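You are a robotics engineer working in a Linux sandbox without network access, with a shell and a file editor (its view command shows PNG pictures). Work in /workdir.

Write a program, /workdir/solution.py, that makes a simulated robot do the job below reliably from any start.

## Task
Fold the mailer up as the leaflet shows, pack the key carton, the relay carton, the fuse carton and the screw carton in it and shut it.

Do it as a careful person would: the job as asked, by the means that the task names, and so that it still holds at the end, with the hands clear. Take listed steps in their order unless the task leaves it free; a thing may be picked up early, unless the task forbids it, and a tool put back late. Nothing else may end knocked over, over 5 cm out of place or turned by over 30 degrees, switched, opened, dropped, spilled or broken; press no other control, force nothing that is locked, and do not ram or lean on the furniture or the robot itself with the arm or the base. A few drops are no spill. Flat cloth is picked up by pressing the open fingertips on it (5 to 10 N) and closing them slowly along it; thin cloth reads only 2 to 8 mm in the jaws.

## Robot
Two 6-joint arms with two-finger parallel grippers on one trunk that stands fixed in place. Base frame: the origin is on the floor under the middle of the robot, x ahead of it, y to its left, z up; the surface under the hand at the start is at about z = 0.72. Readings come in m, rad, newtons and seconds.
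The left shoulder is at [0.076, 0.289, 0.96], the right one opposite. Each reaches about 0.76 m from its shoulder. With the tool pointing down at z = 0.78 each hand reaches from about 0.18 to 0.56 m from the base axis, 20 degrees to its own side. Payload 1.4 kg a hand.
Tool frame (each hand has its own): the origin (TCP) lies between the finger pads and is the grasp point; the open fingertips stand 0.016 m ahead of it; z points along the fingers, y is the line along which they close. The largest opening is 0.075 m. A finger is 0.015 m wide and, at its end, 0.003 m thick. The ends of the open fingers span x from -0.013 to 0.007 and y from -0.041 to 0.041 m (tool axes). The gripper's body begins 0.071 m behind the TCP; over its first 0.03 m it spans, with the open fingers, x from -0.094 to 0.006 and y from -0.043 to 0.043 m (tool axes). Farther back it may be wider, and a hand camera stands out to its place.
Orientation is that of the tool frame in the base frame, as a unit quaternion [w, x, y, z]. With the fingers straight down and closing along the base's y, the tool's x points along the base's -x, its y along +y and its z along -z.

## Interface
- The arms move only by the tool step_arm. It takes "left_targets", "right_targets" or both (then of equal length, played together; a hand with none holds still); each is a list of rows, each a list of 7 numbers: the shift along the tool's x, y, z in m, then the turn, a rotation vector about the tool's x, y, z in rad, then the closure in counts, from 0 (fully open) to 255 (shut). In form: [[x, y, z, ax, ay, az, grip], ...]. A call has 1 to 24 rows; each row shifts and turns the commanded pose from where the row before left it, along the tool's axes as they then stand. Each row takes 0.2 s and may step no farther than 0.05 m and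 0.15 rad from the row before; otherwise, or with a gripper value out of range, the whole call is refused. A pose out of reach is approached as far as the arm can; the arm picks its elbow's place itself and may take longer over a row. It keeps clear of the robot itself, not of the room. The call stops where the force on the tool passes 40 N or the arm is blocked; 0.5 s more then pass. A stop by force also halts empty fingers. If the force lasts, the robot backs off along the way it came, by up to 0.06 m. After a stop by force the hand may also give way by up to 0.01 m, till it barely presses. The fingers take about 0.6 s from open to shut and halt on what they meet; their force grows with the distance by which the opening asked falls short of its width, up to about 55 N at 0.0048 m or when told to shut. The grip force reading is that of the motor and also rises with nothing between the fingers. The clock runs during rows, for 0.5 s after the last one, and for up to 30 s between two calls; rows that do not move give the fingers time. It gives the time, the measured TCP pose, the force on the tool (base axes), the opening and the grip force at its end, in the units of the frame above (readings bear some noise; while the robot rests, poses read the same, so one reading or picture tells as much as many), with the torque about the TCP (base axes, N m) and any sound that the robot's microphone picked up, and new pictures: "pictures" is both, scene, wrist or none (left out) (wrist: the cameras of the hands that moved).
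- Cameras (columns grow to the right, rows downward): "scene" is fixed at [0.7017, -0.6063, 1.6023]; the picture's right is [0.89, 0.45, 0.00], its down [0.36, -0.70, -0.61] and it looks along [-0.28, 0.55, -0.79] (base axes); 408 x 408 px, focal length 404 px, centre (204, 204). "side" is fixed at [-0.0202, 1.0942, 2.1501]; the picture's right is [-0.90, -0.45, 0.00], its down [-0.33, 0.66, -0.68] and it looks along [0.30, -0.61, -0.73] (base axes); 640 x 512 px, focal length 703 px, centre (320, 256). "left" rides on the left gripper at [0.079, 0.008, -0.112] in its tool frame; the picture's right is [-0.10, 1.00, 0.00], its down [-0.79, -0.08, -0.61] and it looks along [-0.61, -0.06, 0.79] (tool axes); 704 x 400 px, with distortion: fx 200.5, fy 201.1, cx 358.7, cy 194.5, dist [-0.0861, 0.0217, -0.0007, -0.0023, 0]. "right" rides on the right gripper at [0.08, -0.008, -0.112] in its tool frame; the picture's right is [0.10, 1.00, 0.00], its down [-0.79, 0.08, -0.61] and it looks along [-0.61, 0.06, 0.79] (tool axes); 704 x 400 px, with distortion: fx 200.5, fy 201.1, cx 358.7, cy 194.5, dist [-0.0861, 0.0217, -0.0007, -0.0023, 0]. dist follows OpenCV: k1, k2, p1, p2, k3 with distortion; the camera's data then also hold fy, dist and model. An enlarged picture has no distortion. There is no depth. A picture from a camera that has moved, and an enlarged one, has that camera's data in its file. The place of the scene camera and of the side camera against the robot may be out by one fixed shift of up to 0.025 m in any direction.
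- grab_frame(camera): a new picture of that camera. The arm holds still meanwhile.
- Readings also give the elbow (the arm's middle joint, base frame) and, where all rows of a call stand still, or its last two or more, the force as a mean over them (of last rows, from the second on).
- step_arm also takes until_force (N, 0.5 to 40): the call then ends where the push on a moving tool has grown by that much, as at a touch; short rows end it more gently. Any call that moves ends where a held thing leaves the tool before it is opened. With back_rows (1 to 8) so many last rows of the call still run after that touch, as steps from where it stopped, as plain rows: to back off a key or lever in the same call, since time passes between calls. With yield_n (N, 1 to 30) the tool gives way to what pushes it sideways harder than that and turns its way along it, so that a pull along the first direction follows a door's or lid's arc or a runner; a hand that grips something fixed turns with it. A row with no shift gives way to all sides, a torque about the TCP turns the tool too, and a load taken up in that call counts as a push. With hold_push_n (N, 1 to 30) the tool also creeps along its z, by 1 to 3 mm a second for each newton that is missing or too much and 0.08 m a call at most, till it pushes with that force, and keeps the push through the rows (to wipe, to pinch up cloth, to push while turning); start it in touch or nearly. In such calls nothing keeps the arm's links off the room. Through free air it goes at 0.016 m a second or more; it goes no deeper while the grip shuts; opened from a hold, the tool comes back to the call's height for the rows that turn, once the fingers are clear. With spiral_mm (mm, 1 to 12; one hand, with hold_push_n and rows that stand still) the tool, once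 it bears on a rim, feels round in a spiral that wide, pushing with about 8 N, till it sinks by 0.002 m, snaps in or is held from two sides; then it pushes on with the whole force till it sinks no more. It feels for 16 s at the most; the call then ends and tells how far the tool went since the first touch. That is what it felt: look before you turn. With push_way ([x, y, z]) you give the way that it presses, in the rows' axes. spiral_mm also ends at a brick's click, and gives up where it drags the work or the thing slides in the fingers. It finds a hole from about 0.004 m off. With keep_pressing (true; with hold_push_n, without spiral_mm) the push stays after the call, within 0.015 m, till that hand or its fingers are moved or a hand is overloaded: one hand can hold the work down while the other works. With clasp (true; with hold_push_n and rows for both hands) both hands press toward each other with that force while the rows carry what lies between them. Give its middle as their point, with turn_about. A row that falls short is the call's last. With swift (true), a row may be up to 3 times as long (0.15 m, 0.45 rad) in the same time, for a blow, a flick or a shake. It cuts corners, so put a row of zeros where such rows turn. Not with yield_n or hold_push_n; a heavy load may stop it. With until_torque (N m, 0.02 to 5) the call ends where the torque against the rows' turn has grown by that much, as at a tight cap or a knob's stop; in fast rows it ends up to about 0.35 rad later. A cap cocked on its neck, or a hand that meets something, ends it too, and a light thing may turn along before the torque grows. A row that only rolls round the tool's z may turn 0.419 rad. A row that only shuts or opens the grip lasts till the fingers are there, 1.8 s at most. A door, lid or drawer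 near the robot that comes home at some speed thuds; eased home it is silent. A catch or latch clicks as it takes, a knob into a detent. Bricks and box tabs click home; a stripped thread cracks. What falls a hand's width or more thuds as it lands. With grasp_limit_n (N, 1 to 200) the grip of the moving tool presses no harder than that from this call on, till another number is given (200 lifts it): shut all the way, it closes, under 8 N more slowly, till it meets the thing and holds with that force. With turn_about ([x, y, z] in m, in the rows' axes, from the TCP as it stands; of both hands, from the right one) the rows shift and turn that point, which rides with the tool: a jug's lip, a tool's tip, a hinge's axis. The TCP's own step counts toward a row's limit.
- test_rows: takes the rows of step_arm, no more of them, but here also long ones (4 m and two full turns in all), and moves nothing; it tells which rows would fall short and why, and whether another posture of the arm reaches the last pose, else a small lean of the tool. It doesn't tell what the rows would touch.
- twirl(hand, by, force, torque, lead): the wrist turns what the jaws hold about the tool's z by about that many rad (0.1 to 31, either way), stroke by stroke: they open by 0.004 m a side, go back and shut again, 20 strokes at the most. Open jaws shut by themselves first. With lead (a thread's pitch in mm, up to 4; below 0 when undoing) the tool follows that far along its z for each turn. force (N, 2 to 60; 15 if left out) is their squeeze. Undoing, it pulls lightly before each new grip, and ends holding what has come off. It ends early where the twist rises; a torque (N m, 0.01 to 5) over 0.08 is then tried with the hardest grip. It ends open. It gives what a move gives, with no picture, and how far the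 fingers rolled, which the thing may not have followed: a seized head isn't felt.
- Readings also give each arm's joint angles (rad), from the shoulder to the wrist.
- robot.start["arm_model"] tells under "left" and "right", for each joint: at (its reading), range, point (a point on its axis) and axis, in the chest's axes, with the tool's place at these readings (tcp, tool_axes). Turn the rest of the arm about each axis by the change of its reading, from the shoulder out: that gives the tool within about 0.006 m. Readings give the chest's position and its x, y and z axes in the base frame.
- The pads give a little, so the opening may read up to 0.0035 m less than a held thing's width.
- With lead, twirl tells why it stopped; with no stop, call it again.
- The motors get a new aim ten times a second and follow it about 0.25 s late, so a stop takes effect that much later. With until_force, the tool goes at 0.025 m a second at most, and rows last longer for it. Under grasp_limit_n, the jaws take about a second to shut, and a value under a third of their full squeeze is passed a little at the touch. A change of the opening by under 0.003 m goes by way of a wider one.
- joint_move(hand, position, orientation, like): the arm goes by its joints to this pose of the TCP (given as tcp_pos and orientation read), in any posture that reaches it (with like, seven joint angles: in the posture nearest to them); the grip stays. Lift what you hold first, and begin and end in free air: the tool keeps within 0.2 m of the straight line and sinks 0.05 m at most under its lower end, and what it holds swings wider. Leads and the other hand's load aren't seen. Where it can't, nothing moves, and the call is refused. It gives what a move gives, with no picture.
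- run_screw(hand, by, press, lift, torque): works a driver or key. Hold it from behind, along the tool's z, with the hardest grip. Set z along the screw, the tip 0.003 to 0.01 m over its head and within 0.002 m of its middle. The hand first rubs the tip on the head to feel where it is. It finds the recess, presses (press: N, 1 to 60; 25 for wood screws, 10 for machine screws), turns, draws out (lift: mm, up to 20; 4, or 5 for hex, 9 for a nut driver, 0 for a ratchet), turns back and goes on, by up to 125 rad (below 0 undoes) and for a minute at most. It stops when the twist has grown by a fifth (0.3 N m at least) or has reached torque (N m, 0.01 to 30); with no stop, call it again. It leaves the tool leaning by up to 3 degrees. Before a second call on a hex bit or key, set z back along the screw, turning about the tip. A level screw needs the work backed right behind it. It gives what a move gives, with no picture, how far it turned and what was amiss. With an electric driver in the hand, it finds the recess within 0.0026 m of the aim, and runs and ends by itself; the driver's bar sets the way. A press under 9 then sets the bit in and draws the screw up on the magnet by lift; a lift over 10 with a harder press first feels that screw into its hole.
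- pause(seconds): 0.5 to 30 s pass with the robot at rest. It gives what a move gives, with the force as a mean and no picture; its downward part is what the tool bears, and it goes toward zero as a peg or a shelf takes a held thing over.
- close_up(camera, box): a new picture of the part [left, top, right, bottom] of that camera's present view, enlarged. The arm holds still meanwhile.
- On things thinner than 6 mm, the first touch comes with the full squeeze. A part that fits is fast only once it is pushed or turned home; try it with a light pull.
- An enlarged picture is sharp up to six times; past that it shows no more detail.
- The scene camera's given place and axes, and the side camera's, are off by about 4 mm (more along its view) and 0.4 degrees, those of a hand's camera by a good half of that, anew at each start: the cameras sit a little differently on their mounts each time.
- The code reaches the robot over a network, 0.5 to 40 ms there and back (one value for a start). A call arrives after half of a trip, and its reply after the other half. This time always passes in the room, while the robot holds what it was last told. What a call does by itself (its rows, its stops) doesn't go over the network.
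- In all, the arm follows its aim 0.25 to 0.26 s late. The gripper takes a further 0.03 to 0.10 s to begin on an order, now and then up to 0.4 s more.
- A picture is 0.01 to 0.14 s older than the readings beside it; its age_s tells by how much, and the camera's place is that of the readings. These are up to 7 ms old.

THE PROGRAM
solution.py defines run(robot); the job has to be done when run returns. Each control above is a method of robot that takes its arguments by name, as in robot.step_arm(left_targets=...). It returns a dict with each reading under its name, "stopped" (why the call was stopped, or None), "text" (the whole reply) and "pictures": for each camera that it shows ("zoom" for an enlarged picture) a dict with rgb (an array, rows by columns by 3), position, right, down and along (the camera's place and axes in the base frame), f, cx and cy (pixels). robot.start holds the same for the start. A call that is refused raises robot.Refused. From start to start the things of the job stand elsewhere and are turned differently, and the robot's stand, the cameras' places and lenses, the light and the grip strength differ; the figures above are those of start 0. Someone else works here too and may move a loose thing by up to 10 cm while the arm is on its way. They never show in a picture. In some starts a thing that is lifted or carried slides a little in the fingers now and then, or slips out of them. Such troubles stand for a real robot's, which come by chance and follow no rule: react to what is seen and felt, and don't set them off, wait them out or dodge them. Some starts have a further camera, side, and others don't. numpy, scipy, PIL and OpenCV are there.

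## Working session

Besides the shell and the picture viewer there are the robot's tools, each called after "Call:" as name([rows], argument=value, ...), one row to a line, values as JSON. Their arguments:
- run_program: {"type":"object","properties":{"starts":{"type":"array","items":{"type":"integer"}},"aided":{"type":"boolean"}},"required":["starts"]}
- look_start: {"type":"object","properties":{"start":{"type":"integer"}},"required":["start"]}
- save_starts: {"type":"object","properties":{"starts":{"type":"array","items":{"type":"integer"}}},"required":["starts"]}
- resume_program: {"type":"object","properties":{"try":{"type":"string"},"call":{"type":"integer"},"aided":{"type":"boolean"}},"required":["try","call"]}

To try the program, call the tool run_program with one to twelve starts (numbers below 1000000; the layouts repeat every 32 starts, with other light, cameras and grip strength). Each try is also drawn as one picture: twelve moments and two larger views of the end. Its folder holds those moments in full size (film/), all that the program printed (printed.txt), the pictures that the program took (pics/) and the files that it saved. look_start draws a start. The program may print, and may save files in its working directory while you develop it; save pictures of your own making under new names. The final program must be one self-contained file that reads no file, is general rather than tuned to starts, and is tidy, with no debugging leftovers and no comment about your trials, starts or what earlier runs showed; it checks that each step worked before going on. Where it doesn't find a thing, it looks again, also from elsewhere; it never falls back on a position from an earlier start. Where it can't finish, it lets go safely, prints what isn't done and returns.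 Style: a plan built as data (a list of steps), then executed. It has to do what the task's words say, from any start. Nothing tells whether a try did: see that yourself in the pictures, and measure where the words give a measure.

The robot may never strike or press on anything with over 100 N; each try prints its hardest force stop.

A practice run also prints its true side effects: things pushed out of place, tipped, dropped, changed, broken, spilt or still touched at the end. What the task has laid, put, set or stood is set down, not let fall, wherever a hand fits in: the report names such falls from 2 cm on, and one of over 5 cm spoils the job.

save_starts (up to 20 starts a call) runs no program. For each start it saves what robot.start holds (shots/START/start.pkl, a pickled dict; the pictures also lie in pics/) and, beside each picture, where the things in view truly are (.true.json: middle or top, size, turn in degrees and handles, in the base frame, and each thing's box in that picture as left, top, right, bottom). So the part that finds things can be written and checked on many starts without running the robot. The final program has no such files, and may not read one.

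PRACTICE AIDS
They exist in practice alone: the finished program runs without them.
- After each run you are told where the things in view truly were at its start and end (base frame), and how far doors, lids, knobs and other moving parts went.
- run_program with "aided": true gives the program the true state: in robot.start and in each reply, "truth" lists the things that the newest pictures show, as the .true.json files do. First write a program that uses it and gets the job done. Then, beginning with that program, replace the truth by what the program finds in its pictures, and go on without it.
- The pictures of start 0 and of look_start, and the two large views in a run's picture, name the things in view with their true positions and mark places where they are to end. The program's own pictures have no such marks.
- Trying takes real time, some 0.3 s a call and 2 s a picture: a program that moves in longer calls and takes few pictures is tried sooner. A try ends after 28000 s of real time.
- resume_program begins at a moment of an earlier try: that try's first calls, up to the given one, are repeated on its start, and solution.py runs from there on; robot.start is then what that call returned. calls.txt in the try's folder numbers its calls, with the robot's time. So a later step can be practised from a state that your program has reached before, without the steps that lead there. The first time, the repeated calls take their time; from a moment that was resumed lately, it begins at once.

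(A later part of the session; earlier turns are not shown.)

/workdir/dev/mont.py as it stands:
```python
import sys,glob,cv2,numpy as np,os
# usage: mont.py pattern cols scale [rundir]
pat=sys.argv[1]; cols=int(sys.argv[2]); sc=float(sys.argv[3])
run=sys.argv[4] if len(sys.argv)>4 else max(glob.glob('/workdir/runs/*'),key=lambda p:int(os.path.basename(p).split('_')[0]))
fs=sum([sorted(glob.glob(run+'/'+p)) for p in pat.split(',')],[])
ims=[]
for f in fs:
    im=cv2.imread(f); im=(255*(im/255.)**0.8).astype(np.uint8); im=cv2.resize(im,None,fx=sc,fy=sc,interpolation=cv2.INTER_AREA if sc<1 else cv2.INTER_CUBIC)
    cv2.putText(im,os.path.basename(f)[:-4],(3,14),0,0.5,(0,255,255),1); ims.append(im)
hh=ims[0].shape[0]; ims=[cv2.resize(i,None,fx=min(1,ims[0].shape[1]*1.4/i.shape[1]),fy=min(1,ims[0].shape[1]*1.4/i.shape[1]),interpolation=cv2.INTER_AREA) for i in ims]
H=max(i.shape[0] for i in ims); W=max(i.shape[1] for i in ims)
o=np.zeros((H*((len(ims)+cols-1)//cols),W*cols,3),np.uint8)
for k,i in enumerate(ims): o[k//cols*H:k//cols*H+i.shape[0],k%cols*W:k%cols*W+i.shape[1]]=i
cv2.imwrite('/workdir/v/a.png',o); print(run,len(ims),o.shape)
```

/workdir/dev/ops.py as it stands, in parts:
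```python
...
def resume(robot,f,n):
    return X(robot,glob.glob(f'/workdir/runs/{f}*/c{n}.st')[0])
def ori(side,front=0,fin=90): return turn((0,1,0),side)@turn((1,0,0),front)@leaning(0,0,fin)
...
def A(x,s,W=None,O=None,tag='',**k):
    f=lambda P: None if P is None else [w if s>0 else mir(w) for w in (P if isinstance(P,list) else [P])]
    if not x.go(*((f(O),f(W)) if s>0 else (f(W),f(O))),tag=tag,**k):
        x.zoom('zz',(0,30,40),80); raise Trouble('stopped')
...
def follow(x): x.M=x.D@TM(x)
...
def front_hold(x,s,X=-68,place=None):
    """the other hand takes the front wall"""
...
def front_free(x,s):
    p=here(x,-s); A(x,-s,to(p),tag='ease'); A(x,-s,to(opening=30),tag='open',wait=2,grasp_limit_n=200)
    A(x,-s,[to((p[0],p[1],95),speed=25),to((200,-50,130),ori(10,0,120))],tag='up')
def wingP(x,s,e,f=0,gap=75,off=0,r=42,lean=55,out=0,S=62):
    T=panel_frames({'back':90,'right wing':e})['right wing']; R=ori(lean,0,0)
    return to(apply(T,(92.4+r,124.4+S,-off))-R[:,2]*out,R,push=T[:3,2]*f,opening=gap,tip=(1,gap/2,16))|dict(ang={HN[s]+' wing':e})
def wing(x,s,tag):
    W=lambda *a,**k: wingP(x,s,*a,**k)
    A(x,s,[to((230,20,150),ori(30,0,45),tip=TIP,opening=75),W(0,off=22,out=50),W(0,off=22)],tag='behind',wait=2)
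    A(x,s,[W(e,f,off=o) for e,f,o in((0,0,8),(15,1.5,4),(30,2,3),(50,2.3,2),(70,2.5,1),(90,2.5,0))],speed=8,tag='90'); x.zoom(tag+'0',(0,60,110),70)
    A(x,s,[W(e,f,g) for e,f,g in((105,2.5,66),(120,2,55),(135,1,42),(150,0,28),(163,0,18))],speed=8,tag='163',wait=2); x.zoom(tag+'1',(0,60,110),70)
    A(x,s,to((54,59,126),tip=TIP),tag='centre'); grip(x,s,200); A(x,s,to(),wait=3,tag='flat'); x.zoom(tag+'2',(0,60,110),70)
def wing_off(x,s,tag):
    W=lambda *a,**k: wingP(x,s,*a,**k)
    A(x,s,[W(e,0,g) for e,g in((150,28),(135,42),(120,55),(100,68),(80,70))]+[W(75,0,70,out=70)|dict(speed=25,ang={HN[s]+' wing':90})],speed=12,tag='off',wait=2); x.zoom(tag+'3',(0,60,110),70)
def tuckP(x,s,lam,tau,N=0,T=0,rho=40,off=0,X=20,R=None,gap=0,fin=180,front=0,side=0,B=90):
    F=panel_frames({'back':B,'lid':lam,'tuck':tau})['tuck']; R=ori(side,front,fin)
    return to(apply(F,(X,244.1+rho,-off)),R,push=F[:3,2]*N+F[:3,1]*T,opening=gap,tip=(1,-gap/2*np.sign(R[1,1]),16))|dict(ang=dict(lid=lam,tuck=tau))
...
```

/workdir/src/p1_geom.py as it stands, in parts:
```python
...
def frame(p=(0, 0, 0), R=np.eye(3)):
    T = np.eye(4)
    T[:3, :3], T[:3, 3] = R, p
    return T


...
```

```bash
cd /workdir; cat dev/dry.py dev/pre.py dev/chk.py dev/opt.py dev/t11.py dev/t13.py dev/show.sh
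```

```text
import sys; sys.path.insert(0,'/workdir/dev')
import ops, chk, io, contextlib
from ops import *
class Dry(X):
    """Plays ops without a robot; reports reach and clearance at the waypoints."""
    def __init__(s,x0=373,y0=-120,yaw=-91,start=28,full=True,ang=None):
        s.c=chk.C(x0,y0,yaw,start); s.arms=s.c.arms; s.M=s.c.M; s.ang=dict(ang or {}); s.fullcheck=full; s.worst=[]; s.dry=True; s.th={}; s.flat=list(NAMES)
        s.st={h:dict(p=np.array((a.side*150.,0,150)),R=N,tip=TIP,opening=75) for h,a in s.arms.items()}
        for h,a in s.arms.items(): a.aim=s.M@frame(s.st[h]['p'],N)@frame(-TIP)
    def p(s,*a): pass
    def zoom(s,*a,**k): pass
    def wz(s,*a,**k): pass
    def pic(s,*a,**k): pass
    def go(s,L=None,R=None,tag='',**k):
        P={h:(p if isinstance(p,list) else [p]) for h,p in zip(HANDS,(L,R)) if p is not None}; n=max(map(len,P.values()))
        for i in range(n):
            for h,path in P.items():
                w=path[min(i,len(path)-1)]; t=s.st[h]; a=s.arms[h]
                if w['tip'] is not None:
                    t['p']=t['p']+t['R']@(np.array(w['tip'],float)-t['tip']); t['tip']=np.array(w['tip'],float)
                for key in('p','R','opening'):
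                    if w[key] is not None: t[key]=np.array(w[key],float)
                s.ang.update(w.get('ang',{})); a.tip=t['tip']; a.aim=s.M@frame(t['p'],t['R'])@frame(-t['tip'])
                c=a.command(a.aim,s.M[:3,:3]@w['push']); room=a.reach(a.aim); rc=a.reach(c); cam=apply(c,(86,0,-117))
                plat=(cam[0]-190)/200 if 735<cam[2]<880 else 1
                s.worst.append((round(min(room,rc+.05,plat),2),tag,h[0],i,'plat' if plat<min(room,rc+.05) else ''))
            if s.fullcheck:
                b=io.StringIO()
                with contextlib.redirect_stdout(b): s.c.check(s.ang,*[(t['p'],t['R'],float(t['opening']),t['tip']) for t in(s.st['left'],s.st['right'])],tag=f'{tag}.{i}',draw=tag in getattr(s,'drawtags',()) and i==n-1)
                o=b.getvalue().strip(); import re
                if re.search(r'[fb]:\w+=|MISS|\(j|bench|plat',re.sub(r'f:(fl|lo|li|lt|ro|ri|rt)=-?\d','',o)) or int(o.split('hands=')[1])<25: print(o)
        return True
    def report(s,n=4): return sorted(set(s.worst))[:n]
ops.fix=ops.meas=ops.follow=lambda *a,**k:None
from scipy.spatial import cKDTree
_PP={}
def panel_pts(ang,skip=('floor',)):
    out=[]
    for n,T in panel_frames(ang).items():
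        if n in skip: continue
        if n not in _PP:
            O=np.array(PANELS[n][3],np.float32); g=np.mgrid[O[:,0].min():O[:,0].max()+1:5,O[:,1].min():O[:,1].max()+1:5].reshape(2,-1).T
            g=np.array([q for q in g if cv2.pointPolygonTest(O,tuple(map(float,q)),False)>=0]); e=EDGES[EDGES[:,0]==NAMES.index(n)][:,1:3]
            _PP[n]=np.c_[np.vstack([g,e]),np.full(len(g)+len(e),1.4)]
        P=apply(T,_PP[n]); out.append(P[P[:,2]>5])
    return np.vstack(out)
def hand_pts(c,h,p,R,gap,tip):
    a=c.arms[h]; T=frame(p,R)@frame(-np.array(tip,float)); q,miss=a.solve(c.M@T,a.at); f,b=chk.hand(gap)
    return np.vstack([apply(T,f),apply(T,b),apply(inv(c.M),chk.armpts(a,None,q))]),(a.room(q) if miss<1 else -1)
class Rec(Dry):
    """Records what one hand and the card sweep."""
    def __init__(s,*a,h='right',tags=None,**k): Dry.__init__(s,*a,full=False,**k); s.h=h; s.card=[]; s.hand=[]; s.tags=tags
    def go(s,L=None,R=None,tag='',**k):
        path=R if s.h=='right' else L
        for w in ([] if path is None else path if isinstance(path,list) else [path]):
            Dry.go(s,**{'R' if s.h=='right' else 'L':w},tag=tag)
            if s.tags and tag not in s.tags: continue
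            t=s.st[s.h]; s.card.append(panel_pts(s.ang)); s.hand.append(hand_pts(s.c,s.h,t['p'],t['R'],float(t['opening']),t['tip'])[0][::2])
        return True
def best_hold(x,h='left',box=((-90,20),(-50,45)),n=900,cost=lambda v:0,Ms=((365,-100,-90),(395,-40,-90))):
    card,hand=cKDTree(np.vstack(x.card)),cKDTree(np.vstack(x.hand)); cs=[chk.C(*m) for m in Ms]; rng=np.random.default_rng(0)
    lo=np.array([box[0][0],box[1][0],-45,-20,-20.]); hi=np.array([box[0][1],box[1][1],45,45,200.]); res=[]
    def ev(v):
        R=ori(*v[2:]); p=np.array((*v[:2],2)); P,room=hand_pts(cs[0],h,p,R,0,TIP); P=P[::2]
        room=min(room,*[c.arms[h].reach(c.M@frame(p,R)@frame(-TIP)) for c in cs[1:]])
        dc,dh=card.query(P,distance_upper_bound=60)[0].min(),hand.query(P,distance_upper_bound=90)[0].min(); cam=apply(cs[0].M@frame(p,R)@frame(-TIP),(86,0,-117))
        tilt=np.degrees(np.arccos(-R[2,2]))
        return min(dc,dh-22,room*100-15,(cam[0]-205 if cam[2]<880 else 99),22)-.15*max(0,tilt-20)-cost(v),round(min(dc,60)),round(min(dh,90)),round(room,2),round(tilt)
    for i in range(n):
        v=rng.uniform(lo,hi) if i<n/3 else np.clip(res[rng.integers(4)][1]+rng.normal(size=5)*(6,6,4,4,12),lo,hi)
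        res.append((ev(v),v)); res.sort(key=lambda r:-r[0][0])
    for r in res[:2]: print(np.round(r[0],2),np.round(r[1]))
"""Plays solution.py's moves offline from its resume state."""
import sys; sys.path.insert(0,'/workdir/dev')
import dry, ops, runpy
from dry import *
def key(n):
    n=n[7:]; return {'front wall':'front','back wall':'back','tuck flap':'tuck'}.get(n) or n.replace(' wall top',' top').replace(' wall','').replace('lid wing','wing')
last=[]
def fake(robot,f,n):
    st=pickle.load(open(glob.glob(f'/workdir/runs/{f}*/c{n}.st')[0],'rb')); M=st['M']
    d=Dry(M[0,3],M[1,3],yaw_of(M),st['start'],full='-q' not in sys.argv,ang={key(k):v['now'] for k,v in st['th'].items() if 'now' in v}); d.th=st['th']; d.flat=st.get('flat',NAMES); d.D=np.eye(4)
    for h,a in st['arms'].items():
        T=inv(M)@a.aim; d.st[h]=dict(p=apply(T,a.tip),R=T[:3,:3],tip=np.array(a.tip,float),opening=a.opening); b=d.arms[h]; b.aim=d.M@T; b.tip=a.tip; b.gap=a.gap
    last.append(d); return d
Dry.tip=lambda s,h,T=None: s.st[h]['p'].copy()
Dry.call=lambda s,*a,**k: dict(text='',stopped=None)
ops.resume=fake; ops.anchor=lambda x:None
runpy.run_path('/workdir/solution.py')['run'](None)
print(last[0].report(5))
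import sys; sys.path.insert(0,'/workdir/dev')
from lib import *
from scipy.spatial import cKDTree
def boxpts(lo,hi,st=8):
    g=[np.linspace(a,b,max(2,int((b-a)/st)+1)) for a,b in zip(lo,hi)]
    P=np.stack(np.meshgrid(*g,indexing='ij'),-1).reshape(-1,3)
    return P[(np.isclose(P,lo)|np.isclose(P,hi)).any(1)]
def cyl(a,b,r,st=10):
    a,b=np.array(a,float),np.array(b,float); d=unit(b-a); u=unit(np.cross(d,(0.3,0.5,0.8))); v=np.cross(d,u)
    return np.array([a+(b-a)*t+r*(u*cos(k)+v*sin(k)) for t in np.linspace(0,1,int(np.linalg.norm(b-a)/st)+2) for k in range(0,360,24)])
_F=[]
for z in np.arange(16,-60,-3.):
    xm=np.interp(-z,[-16,-6,6,25,38,47,50],[-5,-14,-23,-42,-56,-74,-94]); th=np.interp(-z,[-16,-4,8,55],[3,7,9,28])
    for x in np.linspace(6.5,xm,int((6.5-xm)/4)+2):
        for y in (0,th): _F.append((x,y,z))
_F=np.array(_F)
_B=np.vstack([boxpts((-94,-43,-83),(6,43,-60)),cyl((-44,0,-83),(-44,0,-150),29),boxpts((64,-24,-142),(108,24,-98)),boxpts((-15,-12,-135),(64,12,-120))])
def hand(gap): 
    f=_F+(0,gap/2,0); return np.vstack([f,f*(1,-1,1)]),_B
def armpts(a,T,q):
    _,A,P=a.chain(q+a.error(q))
    return np.vstack([cyl(P[5],P[4],32),cyl(P[4],P[3],34),cyl(P[3],P[2],32,20),cyl(P[4]-A[4]*35,P[4]+A[4]*35,30),cyl(P[3]-A[3]*38,P[3]+A[3]*38,30)])
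def panel_dist(P,ang,skip=()):
    out={}
    for n,T in panel_frames(ang).items():
        if n in skip: continue
        Q=apply(inv(T),P); O=np.array(PANELS[n][3],float); A,B=O,np.roll(O,-1,0)
        d=Q[:,None,:2]-A; e=B-A; t=np.clip((d*e).sum(-1)/((e*e).sum(-1)+1e-9),0,1); dd=np.linalg.norm(d-t[...,None]*e,axis=-1).min(1)
        ins=((((A[:,1]>Q[:,1,None])!=(B[:,1]>Q[:,1,None]))&(Q[:,0,None]<A[:,0]+(Q[:,1,None]-A[:,1])*e[:,0]/(e[:,1]+1e-12))).sum(1)%2)==1
        out[n]=np.hypot(np.where(ins,0,dd),Q[:,2]-1.4)-1.4
    return out
def ab(n): return {'floor':'fl','front':'F','back':'B'}.get(n) or (n if ' ' not in n else ''.join(w[0] for w in n.split()))
class C:
    def __init__(s,x0=385,y0=-60,yaw=-90,start=28):
        st=load(start); s.arms={h:Arm(st,h) for h in HANDS}; s.M=flat_frame(x0,y0,yaw); s.ims=[]
    def check(s,ang,L=None,R=None,tag='',draw=False,thr=12):
        """L,R=(p,R,gap,tip)"""
        o=tag+' '; pts={}
        for h,w in zip(HANDS,(L,R)):
            if w is None: continue
            p,Rm,gap,tip=w; a=s.arms[h]; T=frame(p,Rm)@frame(-np.array(tip,float)); q,miss=a.solve(s.M@T,a.at); f,b=hand(gap)
            f,b=apply(T,f),apply(T,b); l=apply(inv(s.M),armpts(a,None,q)); pts[h]=np.vstack([f,b,l]); room=a.room(q)
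            k=np.argmin(np.minimum(q-a.range[:,0],a.range[:,1]-q))
            o+=f"| {h[0].upper()} room {room:.2f}{'(j%d)'%k if room<.15 else ''}{' MISS%.0f'%miss if miss>1 else ''} "
            far=np.linalg.norm(f-p,axis=1)>14
            for nm,P in(('f',f[far]),('b',np.vstack([b,l]))):
                for n,d in panel_dist(P,ang).items():
                    if d.min()<(thr if nm=='b' else 3): o+=f"{nm}:{ab(n)}={d.min():.0f} "
            if f[:,2].min()<-3: o+=f'bench(f)={f[:,2].min():.0f} '
            if b[:,2].min()<12: o+=f'bench={b[:,2].min():.0f} '
            W=apply(s.M,pts[h][:len(f)+len(b)+200]); d=np.hypot(np.maximum(W[:,0]-160,0),np.maximum(np.abs(W[:,2]-870)-20,0)).min()
            if d<25: o+=f'plat={d:.0f} '
        if len(pts)==2: o+=f"| hands={cKDTree(pts['left']).query(pts['right'])[0].min():.0f}"
        print(o)
        if draw: s.draw(ang,pts,tag)
    def draw(s,ang,pts,tag):
        row=[]
        for U in (np.array([[1,0,0],[0,-1,0]]),np.array([[1,0,0],[0,0,-1]]),np.array([[0,1,0],[0,0,-1]])):
            im=np.full((330,470,3),255,np.uint8); c=np.array([235,190 if U[1,1] else 310]); f=lambda P:(P@U.T*.85+c).round().astype(int)
            for h,P in pts.items():
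                u=f(P); u=u[(u>=0).all(1)&(u<(470,330)).all(1)]; im[u[:,1],u[:,0]]=(0,0,255) if h=='left' else (220,0,0)
            for n,T in panel_frames(ang).items(): cv2.polylines(im,[f(apply(T,[(*v,1.4) for v in PANELS[n][3]])).astype(np.int32)],True,(0,130,0),1)
            cv2.putText(im,tag,(4,14),0,.45,(0,0,0)); row.append(im)
        s.ims+=row
    def show(s): grid(s.ims,3)
def both(**k): return {f'{h} {n.replace("_"," ")}':v for n,v in k.items() for h in HANDS}
if __name__=='__main__':
    c=C(); a=c.arms['right']; T,A,P=a.chain(a.at); print(apply(inv(T),P)); print(A@T[:3,:3]); print(a.range, a.at, P)
"""Finds smooth hand orientations along a list of contacts."""
import sys; sys.path.insert(0,'/workdir/dev')
from dry import *
def thin(P,st):
    _,i=np.unique(np.round(P/st),axis=0,return_index=True); return P[i]
def pts_of(ang,only=None,skip=()):
    out=[]
    for n,T in panel_frames(ang).items():
        if n in skip or (only and n not in only): continue
        if n not in dryPP: panel_pts({},skip=())
        out.append(apply(T,dryPP[n]))
    return np.vstack(out)
import dry; dryPP=dry._PP
def inside(n,Q):
    O=np.array(PANELS[n][3],float); A,B=O,np.roll(O,-1,0); e=B-A
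    return ((((A[:,1]>Q[...,1,None])!=(B[:,1]>Q[...,1,None]))&(Q[...,0,None]<A[:,0]+(Q[...,1,None]-A[:,1])*e[:,0]/(e[:,1]+1e-12))).sum(-1)%2)==1
def plan(way,h='right',other=None,Ms=((380,-40,-90),(405,20,-90)),side=range(-20,61,10),front=range(-20,51,10),fin=range(-30,211,15),smooth=.012,extra=None,body=18):
    """way: dicts with ang, and panel+at(+face) or p; gap, tip, cost(contact point)"""
    cs=[chk.C(*m) for m in Ms]; G=np.array([(a,b,c) for a in side for b in front for c in fin],float); Rs_=np.array([ori(*g) for g in G])
    ot=None if other is None else cKDTree(hand_pts(cs[0],'left' if h=='right' else 'right',*other)[0])
    nodes=[]
    for w in way:
        gap=w.get('gap',0); tip=np.array(w.get('tip',TIP),float); f,b=chk.hand(gap); f=thin(f,3.5)-tip; b=thin(b,14)-tip
        F,B=np.einsum('oij,pj->opi',Rs_,f),np.einsum('oij,pj->opi',Rs_,b); cost=np.zeros(len(G)); off=np.zeros(len(G)); cp=np.zeros((len(G),2))
        if 'panel' in w:
            n=w['panel']; T=panel_frames(w['ang'])[n]; face=w.get('face',-1); Q=F@T[:3,:3]+(*w['at'],0)
            ins=np.zeros(Q.shape[:2],bool)
            for m in [n]+list(w.get('also',())): ins|=inside(m,Q)
            depth=np.where(ins,-face*Q[...,2],-99); k=depth.argmax(1); off=depth.max(1); cp=Q[np.arange(len(G)),k,:2]
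            P=apply(T,np.c_[np.tile(w['at'],(len(G),1)),1.4+face*(1.4+off)])
            if 'cost' in w: cost+=w['cost'](cp,off)
        else: P=np.tile(np.array(w['p'],float),(len(G),1))
        skip=[w.get('panel')]+list(w.get('also',()))+list(w.get('skip',()))
        rest=cKDTree(pts_of(w['ang'],skip=skip)); allp=cKDTree(pts_of(w['ang']))
        far=np.linalg.norm(f,axis=1)>w.get('near',14); ff=(F[:,far][:,::3]+P[:,None]); bb=B+P[:,None]
        df=rest.query(ff,distance_upper_bound=12)[0].min(1).clip(0,12); db=allp.query(bb,distance_upper_bound=30)[0].min(1).clip(0,30)
        db=np.minimum(db,bb[...,2].min(1)); df=np.minimum(df,ff[...,2].min(1)+3)
        cost+=2*np.maximum(0,9-df)+np.maximum(0,body-db)+30*(db<6)+20*(df<3.5)
        if extra: cost+=extra(G,w)
        ok=np.argsort(cost)[:w.get('keep',260)]; info={}
        for i in ok:
            T=frame(P[i],Rs_[i])@frame(-tip); rooms=[]; plat=99; da=30; dh=99
            for j,c in enumerate(cs):
                a=c.arms[h]; q,miss=a.solve(c.M@T,a.at); rooms.append(a.room(q) if miss<1 else -.3); cam=apply(c.M@T,(86,0,-117))
                if cam[2]<900: plat=min(plat,cam[0]-200)
                W=apply(c.M,bb[i]); plat=min(plat,np.hypot(np.maximum(W[:,0]-160,0),np.maximum(W[:,2]-850,0)).min()-12)
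                if j==0:
                    l=apply(inv(c.M),chk.armpts(a,None,q))[::3]; da=min(30,allp.query(l,distance_upper_bound=30)[0].min(),l[:,2].min())
                    if ot is not None: dh=min(99,ot.query(np.vstack([l,bb[i]]),distance_upper_bound=60)[0].min())
            r=min(rooms); cost[i]+=60*max(0,.3-r)+100*(r<.05)+max(0,12-plat)*1.5+50*(plat<0)+max(0,body-da)+.5*max(0,50-dh)+30*(dh<25)
            info[i]=f'df{df[i]:.0f} db{db[i]:.0f} da{da:.0f} dh{dh:.0f} room{r:.2f} plat{plat:.0f} off{off[i]:.1f} at{ints(cp[i])} p{ints(P[i])}'
        nodes.append((ok,cost[ok],info,off))
    acc=nodes[0][1]; back=[]
    for (i0,_,_,_),(i1,c1,_,_) in zip(nodes,nodes[1:]):
        d=np.degrees(np.arccos(np.clip((np.einsum('aij,bij->ab',Rs_[i0],Rs_[i1])-1)/2,-1,1))); tot=acc[:,None]+smooth*d**2
        back.append(tot.argmin(0)); acc=tot.min(0)+c1
    k=acc.argmin(); path=[k]
    for b in back[::-1]: path.append(b[path[-1]])
    for w,(ok,c,info,off),k in zip(way,nodes,path[::-1]): print(w.get('tag',''),ints(G[ok[k]]),f'c{c[k]:.0f}',info[ok[k]])
    print('total',round(acc.min()))
def S(**k):
    a={}
    for n,v in k.items():
        n=n.replace('_',' ')
        if n in PANELS: a[n]=v
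        else: a.update({f'{h} {n}':v for h in HANDS})
    return a
from opt import *
Ms=((385,-40,-90),(405,50,-90)); hold=((-140,-12,2),ori(-20,10,120),0,TIP)
def cost(sy):
    def f(cp,off):
        r,h=cp[:,0]-100,sy*cp[:,1]-61.5; return 12*np.maximum(h/np.maximum(r,1)-.45,0)+.25*np.maximum(off-6,0)+.2*np.maximum(44-r,0)
    return f
if sys.argv[1]=='b':
  print('back ear')
  plan([dict(tag=e,ang=S(front=84,front_ear=-41,back=86,left_back_ear=-41,right_back_ear=e,wing=3),panel='right back ear',at=(147,61.5+19),cost=cost(1),skip=['right outer','floor'],keep=350) for e in(-45,-15,15,45,75,105,135,168)],Ms=Ms,other=hold,side=range(-20,61,10),front=range(-20,51,10),fin=range(-15,211,15),smooth=.008)
else:
  print('front ear')
  plan([dict(tag=e,ang=S(front=84,left_front_ear=-41,back=84,left_back_ear=-41,right_back_ear=86,right_front_ear=e,wing=3),panel='right front ear',at=(147,-61.5-19),cost=cost(-1),skip=['right outer','floor'],keep=350) for e in(-45,-15,15,45,75,105,135,168)],Ms=Ms,other=hold,side=range(-20,61,10),front=range(-30,41,10),fin=range(-15,211,15),smooth=.008)
from opt import *
for x0 in (360,400,430):
  for y0 in (-60,0):
    for yaw in (-105,-90,-75):
        c=chk.C(x0,y0,yaw); o=f'{x0} {y0} {yaw}: '
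        for lean in (45,55,65):
            r=[]
            for e,g,off,out in((0,75,22,40),(0,75,22,0),(50,75,0,0),(90,75,0,0),(135,42,0,0),(175,6,0,0)):
                w=wingP(None,1,e,gap=g,off=off,out=out,lean=lean); r.append(c.arms['right'].reach(c.M@frame(w['p'],w['R'])@frame(-np.array(w['tip']))))
            o+=f' {lean}:{min(r):.2f}({np.argmin(r)})'
        for fin in (0,180):
            w=mir(to((-65,-62,34),ori(0,0,fin),tip=TIP)); w=to((-65,-62,34),ori(0,0,fin),tip=TIP)
            o+=f" hold{fin}:{c.arms['left'].reach(c.M@frame(w['p'],w['R'])@frame(-TIP)):.2f}"
        print(o)
print(c.arms['right'].range)
#!/bin/bash
cd /workdir; n=$(ls runs | sort -n | tail -1 | cut -d_ -f1)
for r in runs/${n}_*; do echo "== $r"; cat $r/log.txt; grep -A12 Traceback $r/printed.txt | tail -8; done
[ -n "$1" ] && python3 dev/mont.py "$1" ${2:-3} ${3:-0.7} $(ls -d runs/${n}_start${4}* | head -1)
exit 0
```

```bash
cd /workdir; cat > solution.py <<'E'
import sys; sys.path.insert(0,'/workdir/dev')
from ops import *
def run(robot):
    x=resume(robot,'068',232); follow(x)
    front_hold(x,1,place=(380,-60)); wing(x,1,'m'); wing_off(x,1,'m'); A(x,1,to((230,-20,150),ori(20,0,60))); front_free(x,1)
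    front_hold(x,-1,place=(380,-60)); wing(x,-1,'n')
E
python3 dev/pre.py
```

```text
grip.0 | L room 0.59 f:F=-0 | R room 0.88 | hands=121
lift.0 | L room 0.58 f:F=0 | R room 0.88 | hands=121
carry.0 | L room 0.76 f:F=0 | R room 0.89 | hands=123
carry.1 | L room 0.76 f:F=-0 | R room 0.89 | hands=123
hold.0 | L room 0.76 f:F=-0 | R room 0.89 | hands=123
behind.0 | L room 0.76 f:F=-0 | R room 0.43 | hands=168
behind.1 | L room 0.76 f:F=-0 | R room 0.40 | hands=135
behind.2 | L room 0.76 f:F=-0 | R room 0.60 | hands=107
90.0 | L room 0.76 f:F=-0 | R room 0.60 f:rw=2 | hands=105
90.1 | L room 0.76 f:F=-0 | R room 0.60 f:rw=1 | hands=104
90.2 | L room 0.76 f:F=-0 | R room 0.60 f:rw=3 | hands=101
90.3 | L room 0.76 f:F=-0 | R room 0.60 | hands=92
90.4 | L room 0.76 f:F=-0 | R room 0.59 | hands=79
90.5 | L room 0.76 f:F=-0 | R room 0.58 | hands=64
163.0 | L room 0.76 f:F=-0 | R room 0.58 | hands=53
163.1 | L room 0.76 f:F=-0 | R room 0.53 | hands=43
163.2 | L room 0.76 f:F=-0 | R room 0.48 | hands=34
163.3 | L room 0.76 f:F=-0 | R room 0.45 f:rw=2 | hands=38
163.4 | L room 0.76 f:F=-0 | R room 0.43 f:lid=-1 f:rw=-1 | hands=51
centre.0 | L room 0.76 f:F=-0 | R room 0.44 f:lid=-1 f:rw=-1 | hands=70
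grip.0 | L room 0.76 f:F=-0 | R room 0.44 f:lid=-1 f:rw=-1 | hands=78
flat.0 | L room 0.76 f:F=-0 | R room 0.44 f:lid=-1 f:rw=-1 | hands=78
off.0 | L room 0.76 f:F=-0 | R room 0.45 f:rw=2 | hands=38
off.1 | L room 0.76 f:F=-0 | R room 0.48 | hands=34
off.2 | L room 0.76 f:F=-0 | R room 0.53 | hands=43
off.3 | L room 0.76 f:F=-0 | R room 0.58 | hands=56
off.4 | L room 0.76 f:F=-0 | R room 0.58 | hands=71
off.5 | L room 0.76 f:F=-0 | R room 0.50 | hands=112
.0 | L room 0.76 f:F=-0 | R room 0.54 | hands=177
ease.0 | L room 0.76 f:F=-0 | R room 0.54 | hands=177
grip.0 | L room 0.70 | R room 0.98 f:F=-0 | hands=89
lift.0 | L room 0.70 | R room 0.97 f:F=0 | hands=89
carry.0 | L room 0.67 | R room 0.76 f:F=0 | hands=90
carry.1 | L room 0.67 | R room 0.76 f:F=-0 | hands=90
hold.0 | L room 0.67 | R room 0.76 f:F=-0 | hands=90
behind.0 | L room 0.43 | R room 0.76 f:F=-0 | hands=168
behind.1 | L room 0.40 | R room 0.76 f:F=-0 | hands=135
behind.2 | L room 0.60 | R room 0.76 f:F=-0 | hands=107
90.0 | L room 0.60 f:lw=2 | R room 0.76 f:F=-0 | hands=105
90.1 | L room 0.60 f:lw=1 | R room 0.76 f:F=-0 | hands=104
90.2 | L room 0.60 f:lw=3 | R room 0.76 f:F=-0 | hands=101
90.3 | L room 0.60 | R room 0.76 f:F=-0 | hands=92
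90.4 | L room 0.59 | R room 0.76 f:F=-0 | hands=79
90.5 | L room 0.58 | R room 0.76 f:F=-0 | hands=64
163.0 | L room 0.58 | R room 0.76 f:F=-0 | hands=53
163.1 | L room 0.53 | R room 0.76 f:F=-0 | hands=43
163.2 | L room 0.48 | R room 0.76 f:F=-0 | hands=34
163.3 | L room 0.45 f:lw=2 | R room 0.76 f:F=-0 | hands=38
163.4 | L room 0.43 f:lid=-1 f:lw=-1 | R room 0.76 f:F=-0 | hands=51
centre.0 | L room 0.44 f:lid=-1 f:lw=-1 | R room 0.76 f:F=-0 | hands=70
grip.0 | L room 0.44 f:lid=-1 f:lw=-1 | R room 0.76 f:F=-0 | hands=78
flat.0 | L room 0.44 f:lid=-1 f:lw=-1 | R room 0.76 f:F=-0 | hands=78
[(np.float64(0.4), 'behind', 'l', 1, ''), (np.float64(0.4), 'behind', 'r', 1, ''), (np.float64(0.41), 'over', 'l', 1, ''), (np.float64(0.43), '163', 'l', 4, ''), (np.float64(0.43), '163', 'r', 4, '')]
```

Call:
resume_program(try="068_start28", call=232, aided=true)

```text
start 28: the program crashed; ended at 420 s after 29 calls; force stops 0; side effects: kit box front is still touched; picture: runs/069_start28/film.png
truly, at the start (base frame, m): mailer middle [0.373, -0.12, 0.721], turned -91.0 degrees; key carton middle [0.305, 0.154, 0.728], turned -101.0 degrees; mailer inside top [0.377, -0.12, 0.723], turned -91.0 degrees; relay carton middle [0.5, 0.094, 0.73], turned -6.0 degrees; fuse carton middle [0.466, -0.332, 0.728], turned -17.0 degrees; screw carton middle [0.334, -0.416, 0.728], turned -169.0 degrees; mailer left front ear middle [0.283, 0.009, 0.721], turned to -0.0 degrees (shut 90.0, open 0.0); mailer left outer wall middle [0.375, 0.015, 0.721], turned to 0.0 degrees (shut 90.0, open 0.0); mailer left wall top middle [0.376, 0.05, 0.721], turned to 0.0 degrees (shut 90.0, open 0.0); mailer right front ear middle [0.28, -0.246, 0.721], turned to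 -0.0 degrees (shut 90.0, open 0.0); mailer front wall middle [0.28, -0.119, 0.721], turned to 0.0 degrees (shut 90.0, open 0.0); mailer right outer wall middle [0.371, -0.255, 0.721], turned to 0.0 degrees (shut 90.0, open 0.0); mailer left inner wall middle [0.376, 0.084, 0.721], turned to 0.0 degrees (shut 90.0, open 0.0); mailer right wall top middle [0.371, -0.29, 0.721], turned to 0.0 degrees (shut 90.0, open 0.0); mailer right inner wall middle [0.37, -0.324, 0.721], turned to 0.0 degrees (shut 90.0, open 0.0); mailer right back ear middle [0.463, -0.249, 0.721], turned to 0.0 degrees (shut 90.0, open 0.0)
truly, at the end (base frame, m): mailer middle [0.375, 0.021, 0.724], turned -89.0 degrees; key carton middle [0.305, 0.155, 0.728], turned -102.0 degrees; mailer inside top [0.379, 0.021, 0.726], turned -89.0 degrees; relay carton middle [0.5, 0.094, 0.73], turned -6.0 degrees; fuse carton middle [0.466, -0.332, 0.728], turned -17.0 degrees; screw carton middle [0.334, -0.416, 0.728], turned -170.0 degrees; mailer right inner wall middle [0.376, -0.075, 0.756], turned to 87.2 degrees (shut 90.0, open 0.0); mailer right wall top middle [0.376, -0.079, 0.787], turned to 92.2 degrees (shut 90.0, open 0.0); mailer right outer wall middle [0.376, -0.082, 0.756], turned to 89.6 degrees (shut 90.0, open 0.0); mailer front wall middle [0.314, 0.021, 0.755], turned to 90.3 degrees (shut 90.0, open 0.0); mailer left wall top middle [0.374, 0.122, 0.787], turned to 91.4 degrees (shut 90.0, open 0.0); mailer left outer wall middle [0.374, 0.125, 0.756], turned to 89.6 degrees (shut 90.0, open 0.0); mailer left inner wall middle [0.374, 0.118, 0.756], turned to 87.9 degrees (shut 90.0, open 0.0); mailer left lid wing middle [0.447, 0.138, 0.847], turned to 0.0 degrees (shut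 90.0, open 0.0); mailer right lid wing middle [0.426, -0.071, 0.85], turned to 86.1 degrees (shut 90.0, open 0.0); mailer left back ear middle [0.41, 0.122, 0.757], turned to 89.5 degrees (shut 90.0, open 0.0)
truly, parts that move: mailer left front ear turns from 90 (shut) to 0 (open) degrees: -0 at the start, -0 to -0 on the way, -0 at the end; mailer left outer wall turns from 90 (shut) to 0 (open) degrees: 0 at the start, 0 to 90.4 on the way, 89.6 at the end; mailer left wall top turns from 90 (shut) to 0 (open) degrees: 0 at the start, 0 to 98.8 on the way, 91.4 at the end; mailer right front ear turns from 90 (shut) to 0 (open) degrees: -0 at the start, -0 to -0 on the way, -0 at the end; mailer front wall turns from 90 (shut) to 0 (open) degrees: 0 at the start, 0 to 91.2 on the way, 90.3 at the end; mailer right outer wall turns from 90 (shut) to 0 (open) degrees: 0 at the start, 0 to 89.6 on the way, 89.6 at the end; mailer left inner wall turns from 90 (shut) to 0 (open) degrees: 0 at the start, 0 to 111.3 on the way, 87.9 at the end; mailer right wall top turns from 90 (shut) to 0 (open) degrees: 0 at the start, 0 to 92.4 on the way, 92.2 at the end
Traceback (most recent call last):
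  File "solution.py", line 6, in run
    front_hold(x,-1,place=(380,-60)); wing(x,-1,'n')
    ~~~~~~~~~~^^^^^^^^^^^^^^^^^^^^^^
  File "/workdir/dev/ops.py", line 202, in front_hold
    A(x,-s,[mir(P(36)),mir(P(33))],tag='carry',speed=15,spin=.06,wait=2)
    ~^^^^^^^^^^^^^^^^^^^^^^^^^^^^^^^^^^^^^^^^^^^^^^^^^^^^^^^^^^^^^^^^^^^
  File "/workdir/dev/ops.py", line 19, in A
    x.zoom('zz',(0,30,40),80); raise Trouble('stopped')
                               ^^^^^^^^^^^^^^^^^^^^^^^^
lib.Trouble: stopped
```

```bash
cd /workdir; dev/show.sh '[mn]*.png' 4 0.6
```

```text
== runs/069_start28
#234 over L[-68,-66,33] e[0,-4,-1] F[-1,0,0] 
#235 near L[-67,-64,33] e[1,-2,-1] F[1,0,0] 
#236 grip L[-67,-64,33] e[1,-2,-1] F[0,-1,0] gap2.0 
#237 lift L[-68,-64,33] e[0,-2,-3] F[0,0,0] gap2.0 
#238 carry L[-65,-65,32] e[3,-3,-1] F[3,1,4] gap2.0 
#239 hold L[-64,-65,32] e[4,-3,-2] F[1,-1,9] gap2.0 
    zc B=88 F=91 liw=88 low=90 lwt=92 lid=-1 riw=87 row=90 rwt=92 M[0,-5,3],1,1
#241 behind R[133,82,124] e[-2,-3,-2] F[1,1,0] 
#242 90 R[94,19,125] e[0,0,-2] F[3,2,-1] 
    m0 B=91 F=91 liw=88 low=90 lwt=92 lid=4 riw=87 rlw=89 row=90 rwt=92 M[-3,-1,3],1,1
#244 163 R[52,40,124] e[-1,-8,-3] F[0,-3,1] 
    m1 F=91 liw=88 low=90 lwt=92 lid=-4 riw=87 rlw=152 row=90 rwt=92 M[-4,0,2],1,0
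#246 centre R[53,52,124] e[-1,-7,-2] F[-1,-3,1] 
#247 grip R[53,52,124] e[-1,-7,-2] F[-1,-2,0] 
#248 flat R[53,52,124] e[-1,-7,-2] F[0,-2,0] 
    m2 F=90 lbe=90 liw=88 low=90 lwt=92 lid=-3 rbe=90 rlw=151 rwt=92 M[-4,0,2],1,0
#250 off R[161,20,167] e[0,-1,1] F[-1,0,-1] 
    m3 B=85 F=90 lbe=90 liw=88 low=90 lwt=92 rlw=86 row=90 rwt=92 M[-4,0,2],1,0
#252  R[229,-23,149] e[-1,-3,-1] F[0,0,0] 
#253 ease L[-70,-62,32] e[1,-4,-2] F[0,-1,0] gap2.0 
#254 open L[-69,-61,32] e[2,-4,-2] F[0,0,1] 
#255 up L[-199,-51,130] e[1,-1,0] F[0,1,-1] 
#256 over R[68,-66,32] e[0,-4,-2] F[1,-1,0] 
#257 near R[68,-66,31] e[0,-4,-3] F[0,0,0] 
#258 grip R[68,-65,31] e[0,-3,-3] F[0,0,2] gap2.2 
#259 lift R[70,-67,34] e[2,-5,-2] F[0,1,-1] gap2.2 
#260 carry R[111,-66,35] e[0,0,0] F[1,-2,0] gap2.2  | right hand out of reach, approached as far as the arm can: row 7 (row 7: the arm would meet the other arm; short by 0.014 m and 0.0 rad)
    zz F=90 lbe=90 liw=88 low=90 lwt=91 riw=87 rlw=86 row=90 rwt=92 M[39,-5,4],1,0
  File "solution.py", line 6, in run
    front_hold(x,-1,place=(380,-60)); wing(x,-1,'n')
    ~~~~~~~~~~^^^^^^^^^^^^^^^^^^^^^^
  File "/workdir/dev/ops.py", line 202, in front_hold
    A(x,-s,[mir(P(36)),mir(P(33))],tag='carry',speed=15,spin=.06,wait=2)
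    ~^^^^^^^^^^^^^^^^^^^^^^^^^^^^^^^^^^^^^^^^^^^^^^^^^^^^^^^^^^^^^^^^^^^
  File "/workdir/dev/ops.py", line 19, in A
    x.zoom('zz',(0,30,40),80); raise Trouble('stopped')
runs/069_start28 4 (245, 980, 3)
```

```bash
cd /workdir; python3 dev/mont.py 'm*.png' 4 1.0 runs/069_start28; grep -n "right_finger_gap\|right_grasp" runs/069_start28/full.txt | sed -n 17,34p | tr '\n' ' '
```

```text
runs/069_start28 4 (408, 1632, 3)
194:right_finger_gap: 0.0748 195:right_grasp_force: 0.3 219:right_finger_gap: 0.0175 220:right_grasp_force: 0.1 242:right_finger_gap: 0.0175 243:right_grasp_force: 0.2 265:right_finger_gap: 0.0 266:right_grasp_force: 42.7 288:right_finger_gap: 0.0 289:right_grasp_force: 42.7 313:right_finger_gap: 0.07 314:right_grasp_force: 0.1 336:right_finger_gap: 0.07 337:right_grasp_force: 0.2 357:right_finger_gap: 0.07 358:right_grasp_force: 0.0 380:right_finger_gap: 0.07 381:right_grasp_force: 0.0 
```

View /workdir/v/a.png

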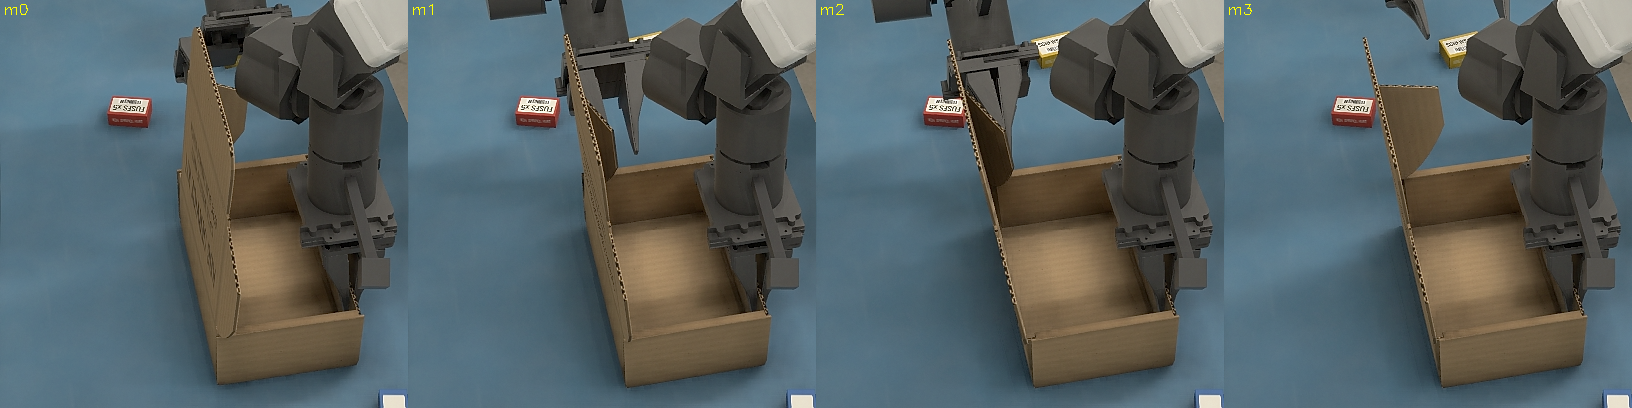

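```bash
cd /workdir; cat > dev/t14.py <<'E'
from opt import *
def reach(c,w,h='right'): return c.arms[h].reach(c.M@frame(w['p'],w['R'])@frame(-np.array(w['tip'])))
for x0,y0 in ((350,0),(380,0),(380,-30),(380,30)):
    c=chk.C(x0,y0,-90); o=f'{x0} {y0}: '
    for lean in (45,55,65):
        r=[]
        for e,off,out in((0,22,40),(0,22,0),(50,0,0),(90,0,0),(135,0,0),(175,0,0)):
            g=42*sin(e)+12*(e>0); w=wingP(None,1,e,gap=g,off=off,out=out,lean=lean); w['tip']=(1,-g/2,16); r.append(reach(c,w))
        o+=f' {lean}:{min(r):.2f}({np.argmin(r)})'
    print(o)
    for fin in (0,180):
      for side,front in((0,0),(20,0),(40,0),(55,0),(20,15),(40,15),(0,25),(20,25),(40,25)):
        print('   ',fin,side,front,' '.join(f'{reach(c,tuckP(None,1,l,t,off=o,X=40,fin=fin,side=side,front=front,gap=g)):5.2f}' for l,t,o,g in((0,0,20,0),(0,50,0,0),(0,110,0,0),(30,110,0,60),(62,110,0,60),(85,95,0,60))))
    if x0==380: break
E
python3 dev/t14.py
```

```text
350 0:  45:0.15(5) 55:0.14(5) 65:0.08(5)
    0 0 0 -0.03 -0.10 -0.11 -0.14 -0.19 -0.20
    0 20 0  0.07  0.01  0.00 -0.02 -0.06 -0.08
    0 40 0  0.13  0.07  0.06  0.04  0.00 -0.01
    0 55 0  0.11  0.06  0.05  0.02 -0.02 -0.03
    0 20 15 -0.05 -0.11 -0.12 -0.15 -0.20 -0.21
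    0 40 15 -0.09 -0.14 -0.16 -0.17 -0.21 -0.22
    0 0 25 -0.09 -0.18 -0.20 -0.25 -0.31 -0.33
    0 20 25 -0.11 -0.18 -0.19 -0.22 -0.27 -0.29
    0 40 25 -0.21 -0.26 -0.27 -0.28 -0.32 -0.34
    180 0 0 -1.02  0.10  0.28  0.43  0.67  0.82
    180 20 0  0.27  0.46  0.62  0.78  1.03  1.03
    180 40 0  0.61  0.78  0.94  0.95  0.85  0.77
    180 55 0  0.66  0.68  0.68  0.70  0.68  0.62
    180 20 15  0.67  0.78  0.94  1.06  0.89  0.81
    180 40 15  1.02  1.07  0.94  0.79  0.60  0.53
    180 0 25  0.56  0.64  0.79  0.86  1.07  1.03
    180 20 25  0.90  0.98  1.07  0.94  0.76  0.69
    180 40 25  1.13  0.92  0.79  0.65  0.47  0.41
380 0:  45:0.17(5) 55:0.16(5) 65:0.11(5)
    0 0 0 -0.03 -0.06 -0.07 -0.10 -0.14 -0.15
    0 20 0  0.10  0.05  0.04  0.02 -0.02 -0.03
    0 40 0  0.15  0.11  0.10  0.08  0.05  0.04
    0 55 0  0.14  0.09  0.08  0.06  0.03  0.02
    0 20 15 -0.01 -0.07 -0.08 -0.10 -0.14 -0.16
    0 40 15 -0.06 -0.11 -0.12 -0.13 -0.16 -0.17
    0 0 25 -0.05 -0.13 -0.14 -0.18 -0.24 -0.26
    0 20 25 -0.07 -0.14 -0.15 -0.17 -0.21 -0.23
    0 40 25 -0.18 -0.23 -0.24 -0.24 -0.27 -0.29
    180 0 0 -1.16 -0.01  0.20  0.37  0.61  0.77
    180 20 0  0.15  0.39  0.56  0.72  0.97  1.15
    180 40 0  0.53  0.71  0.88  0.94  0.95  0.89
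    180 55 0  0.65  0.67  0.67  0.68  0.69  0.70
    180 20 15  0.62  0.75  0.91  1.03  0.99  0.90
    180 40 15  0.98  1.10  1.05  0.90  0.71  0.64
    180 0 25  0.53  0.63  0.78  0.86  1.07  1.10
    180 20 25  0.87  0.97  1.12  1.03  0.85  0.77
    180 40 25  1.22  1.02  0.89  0.75  0.57  0.50
```

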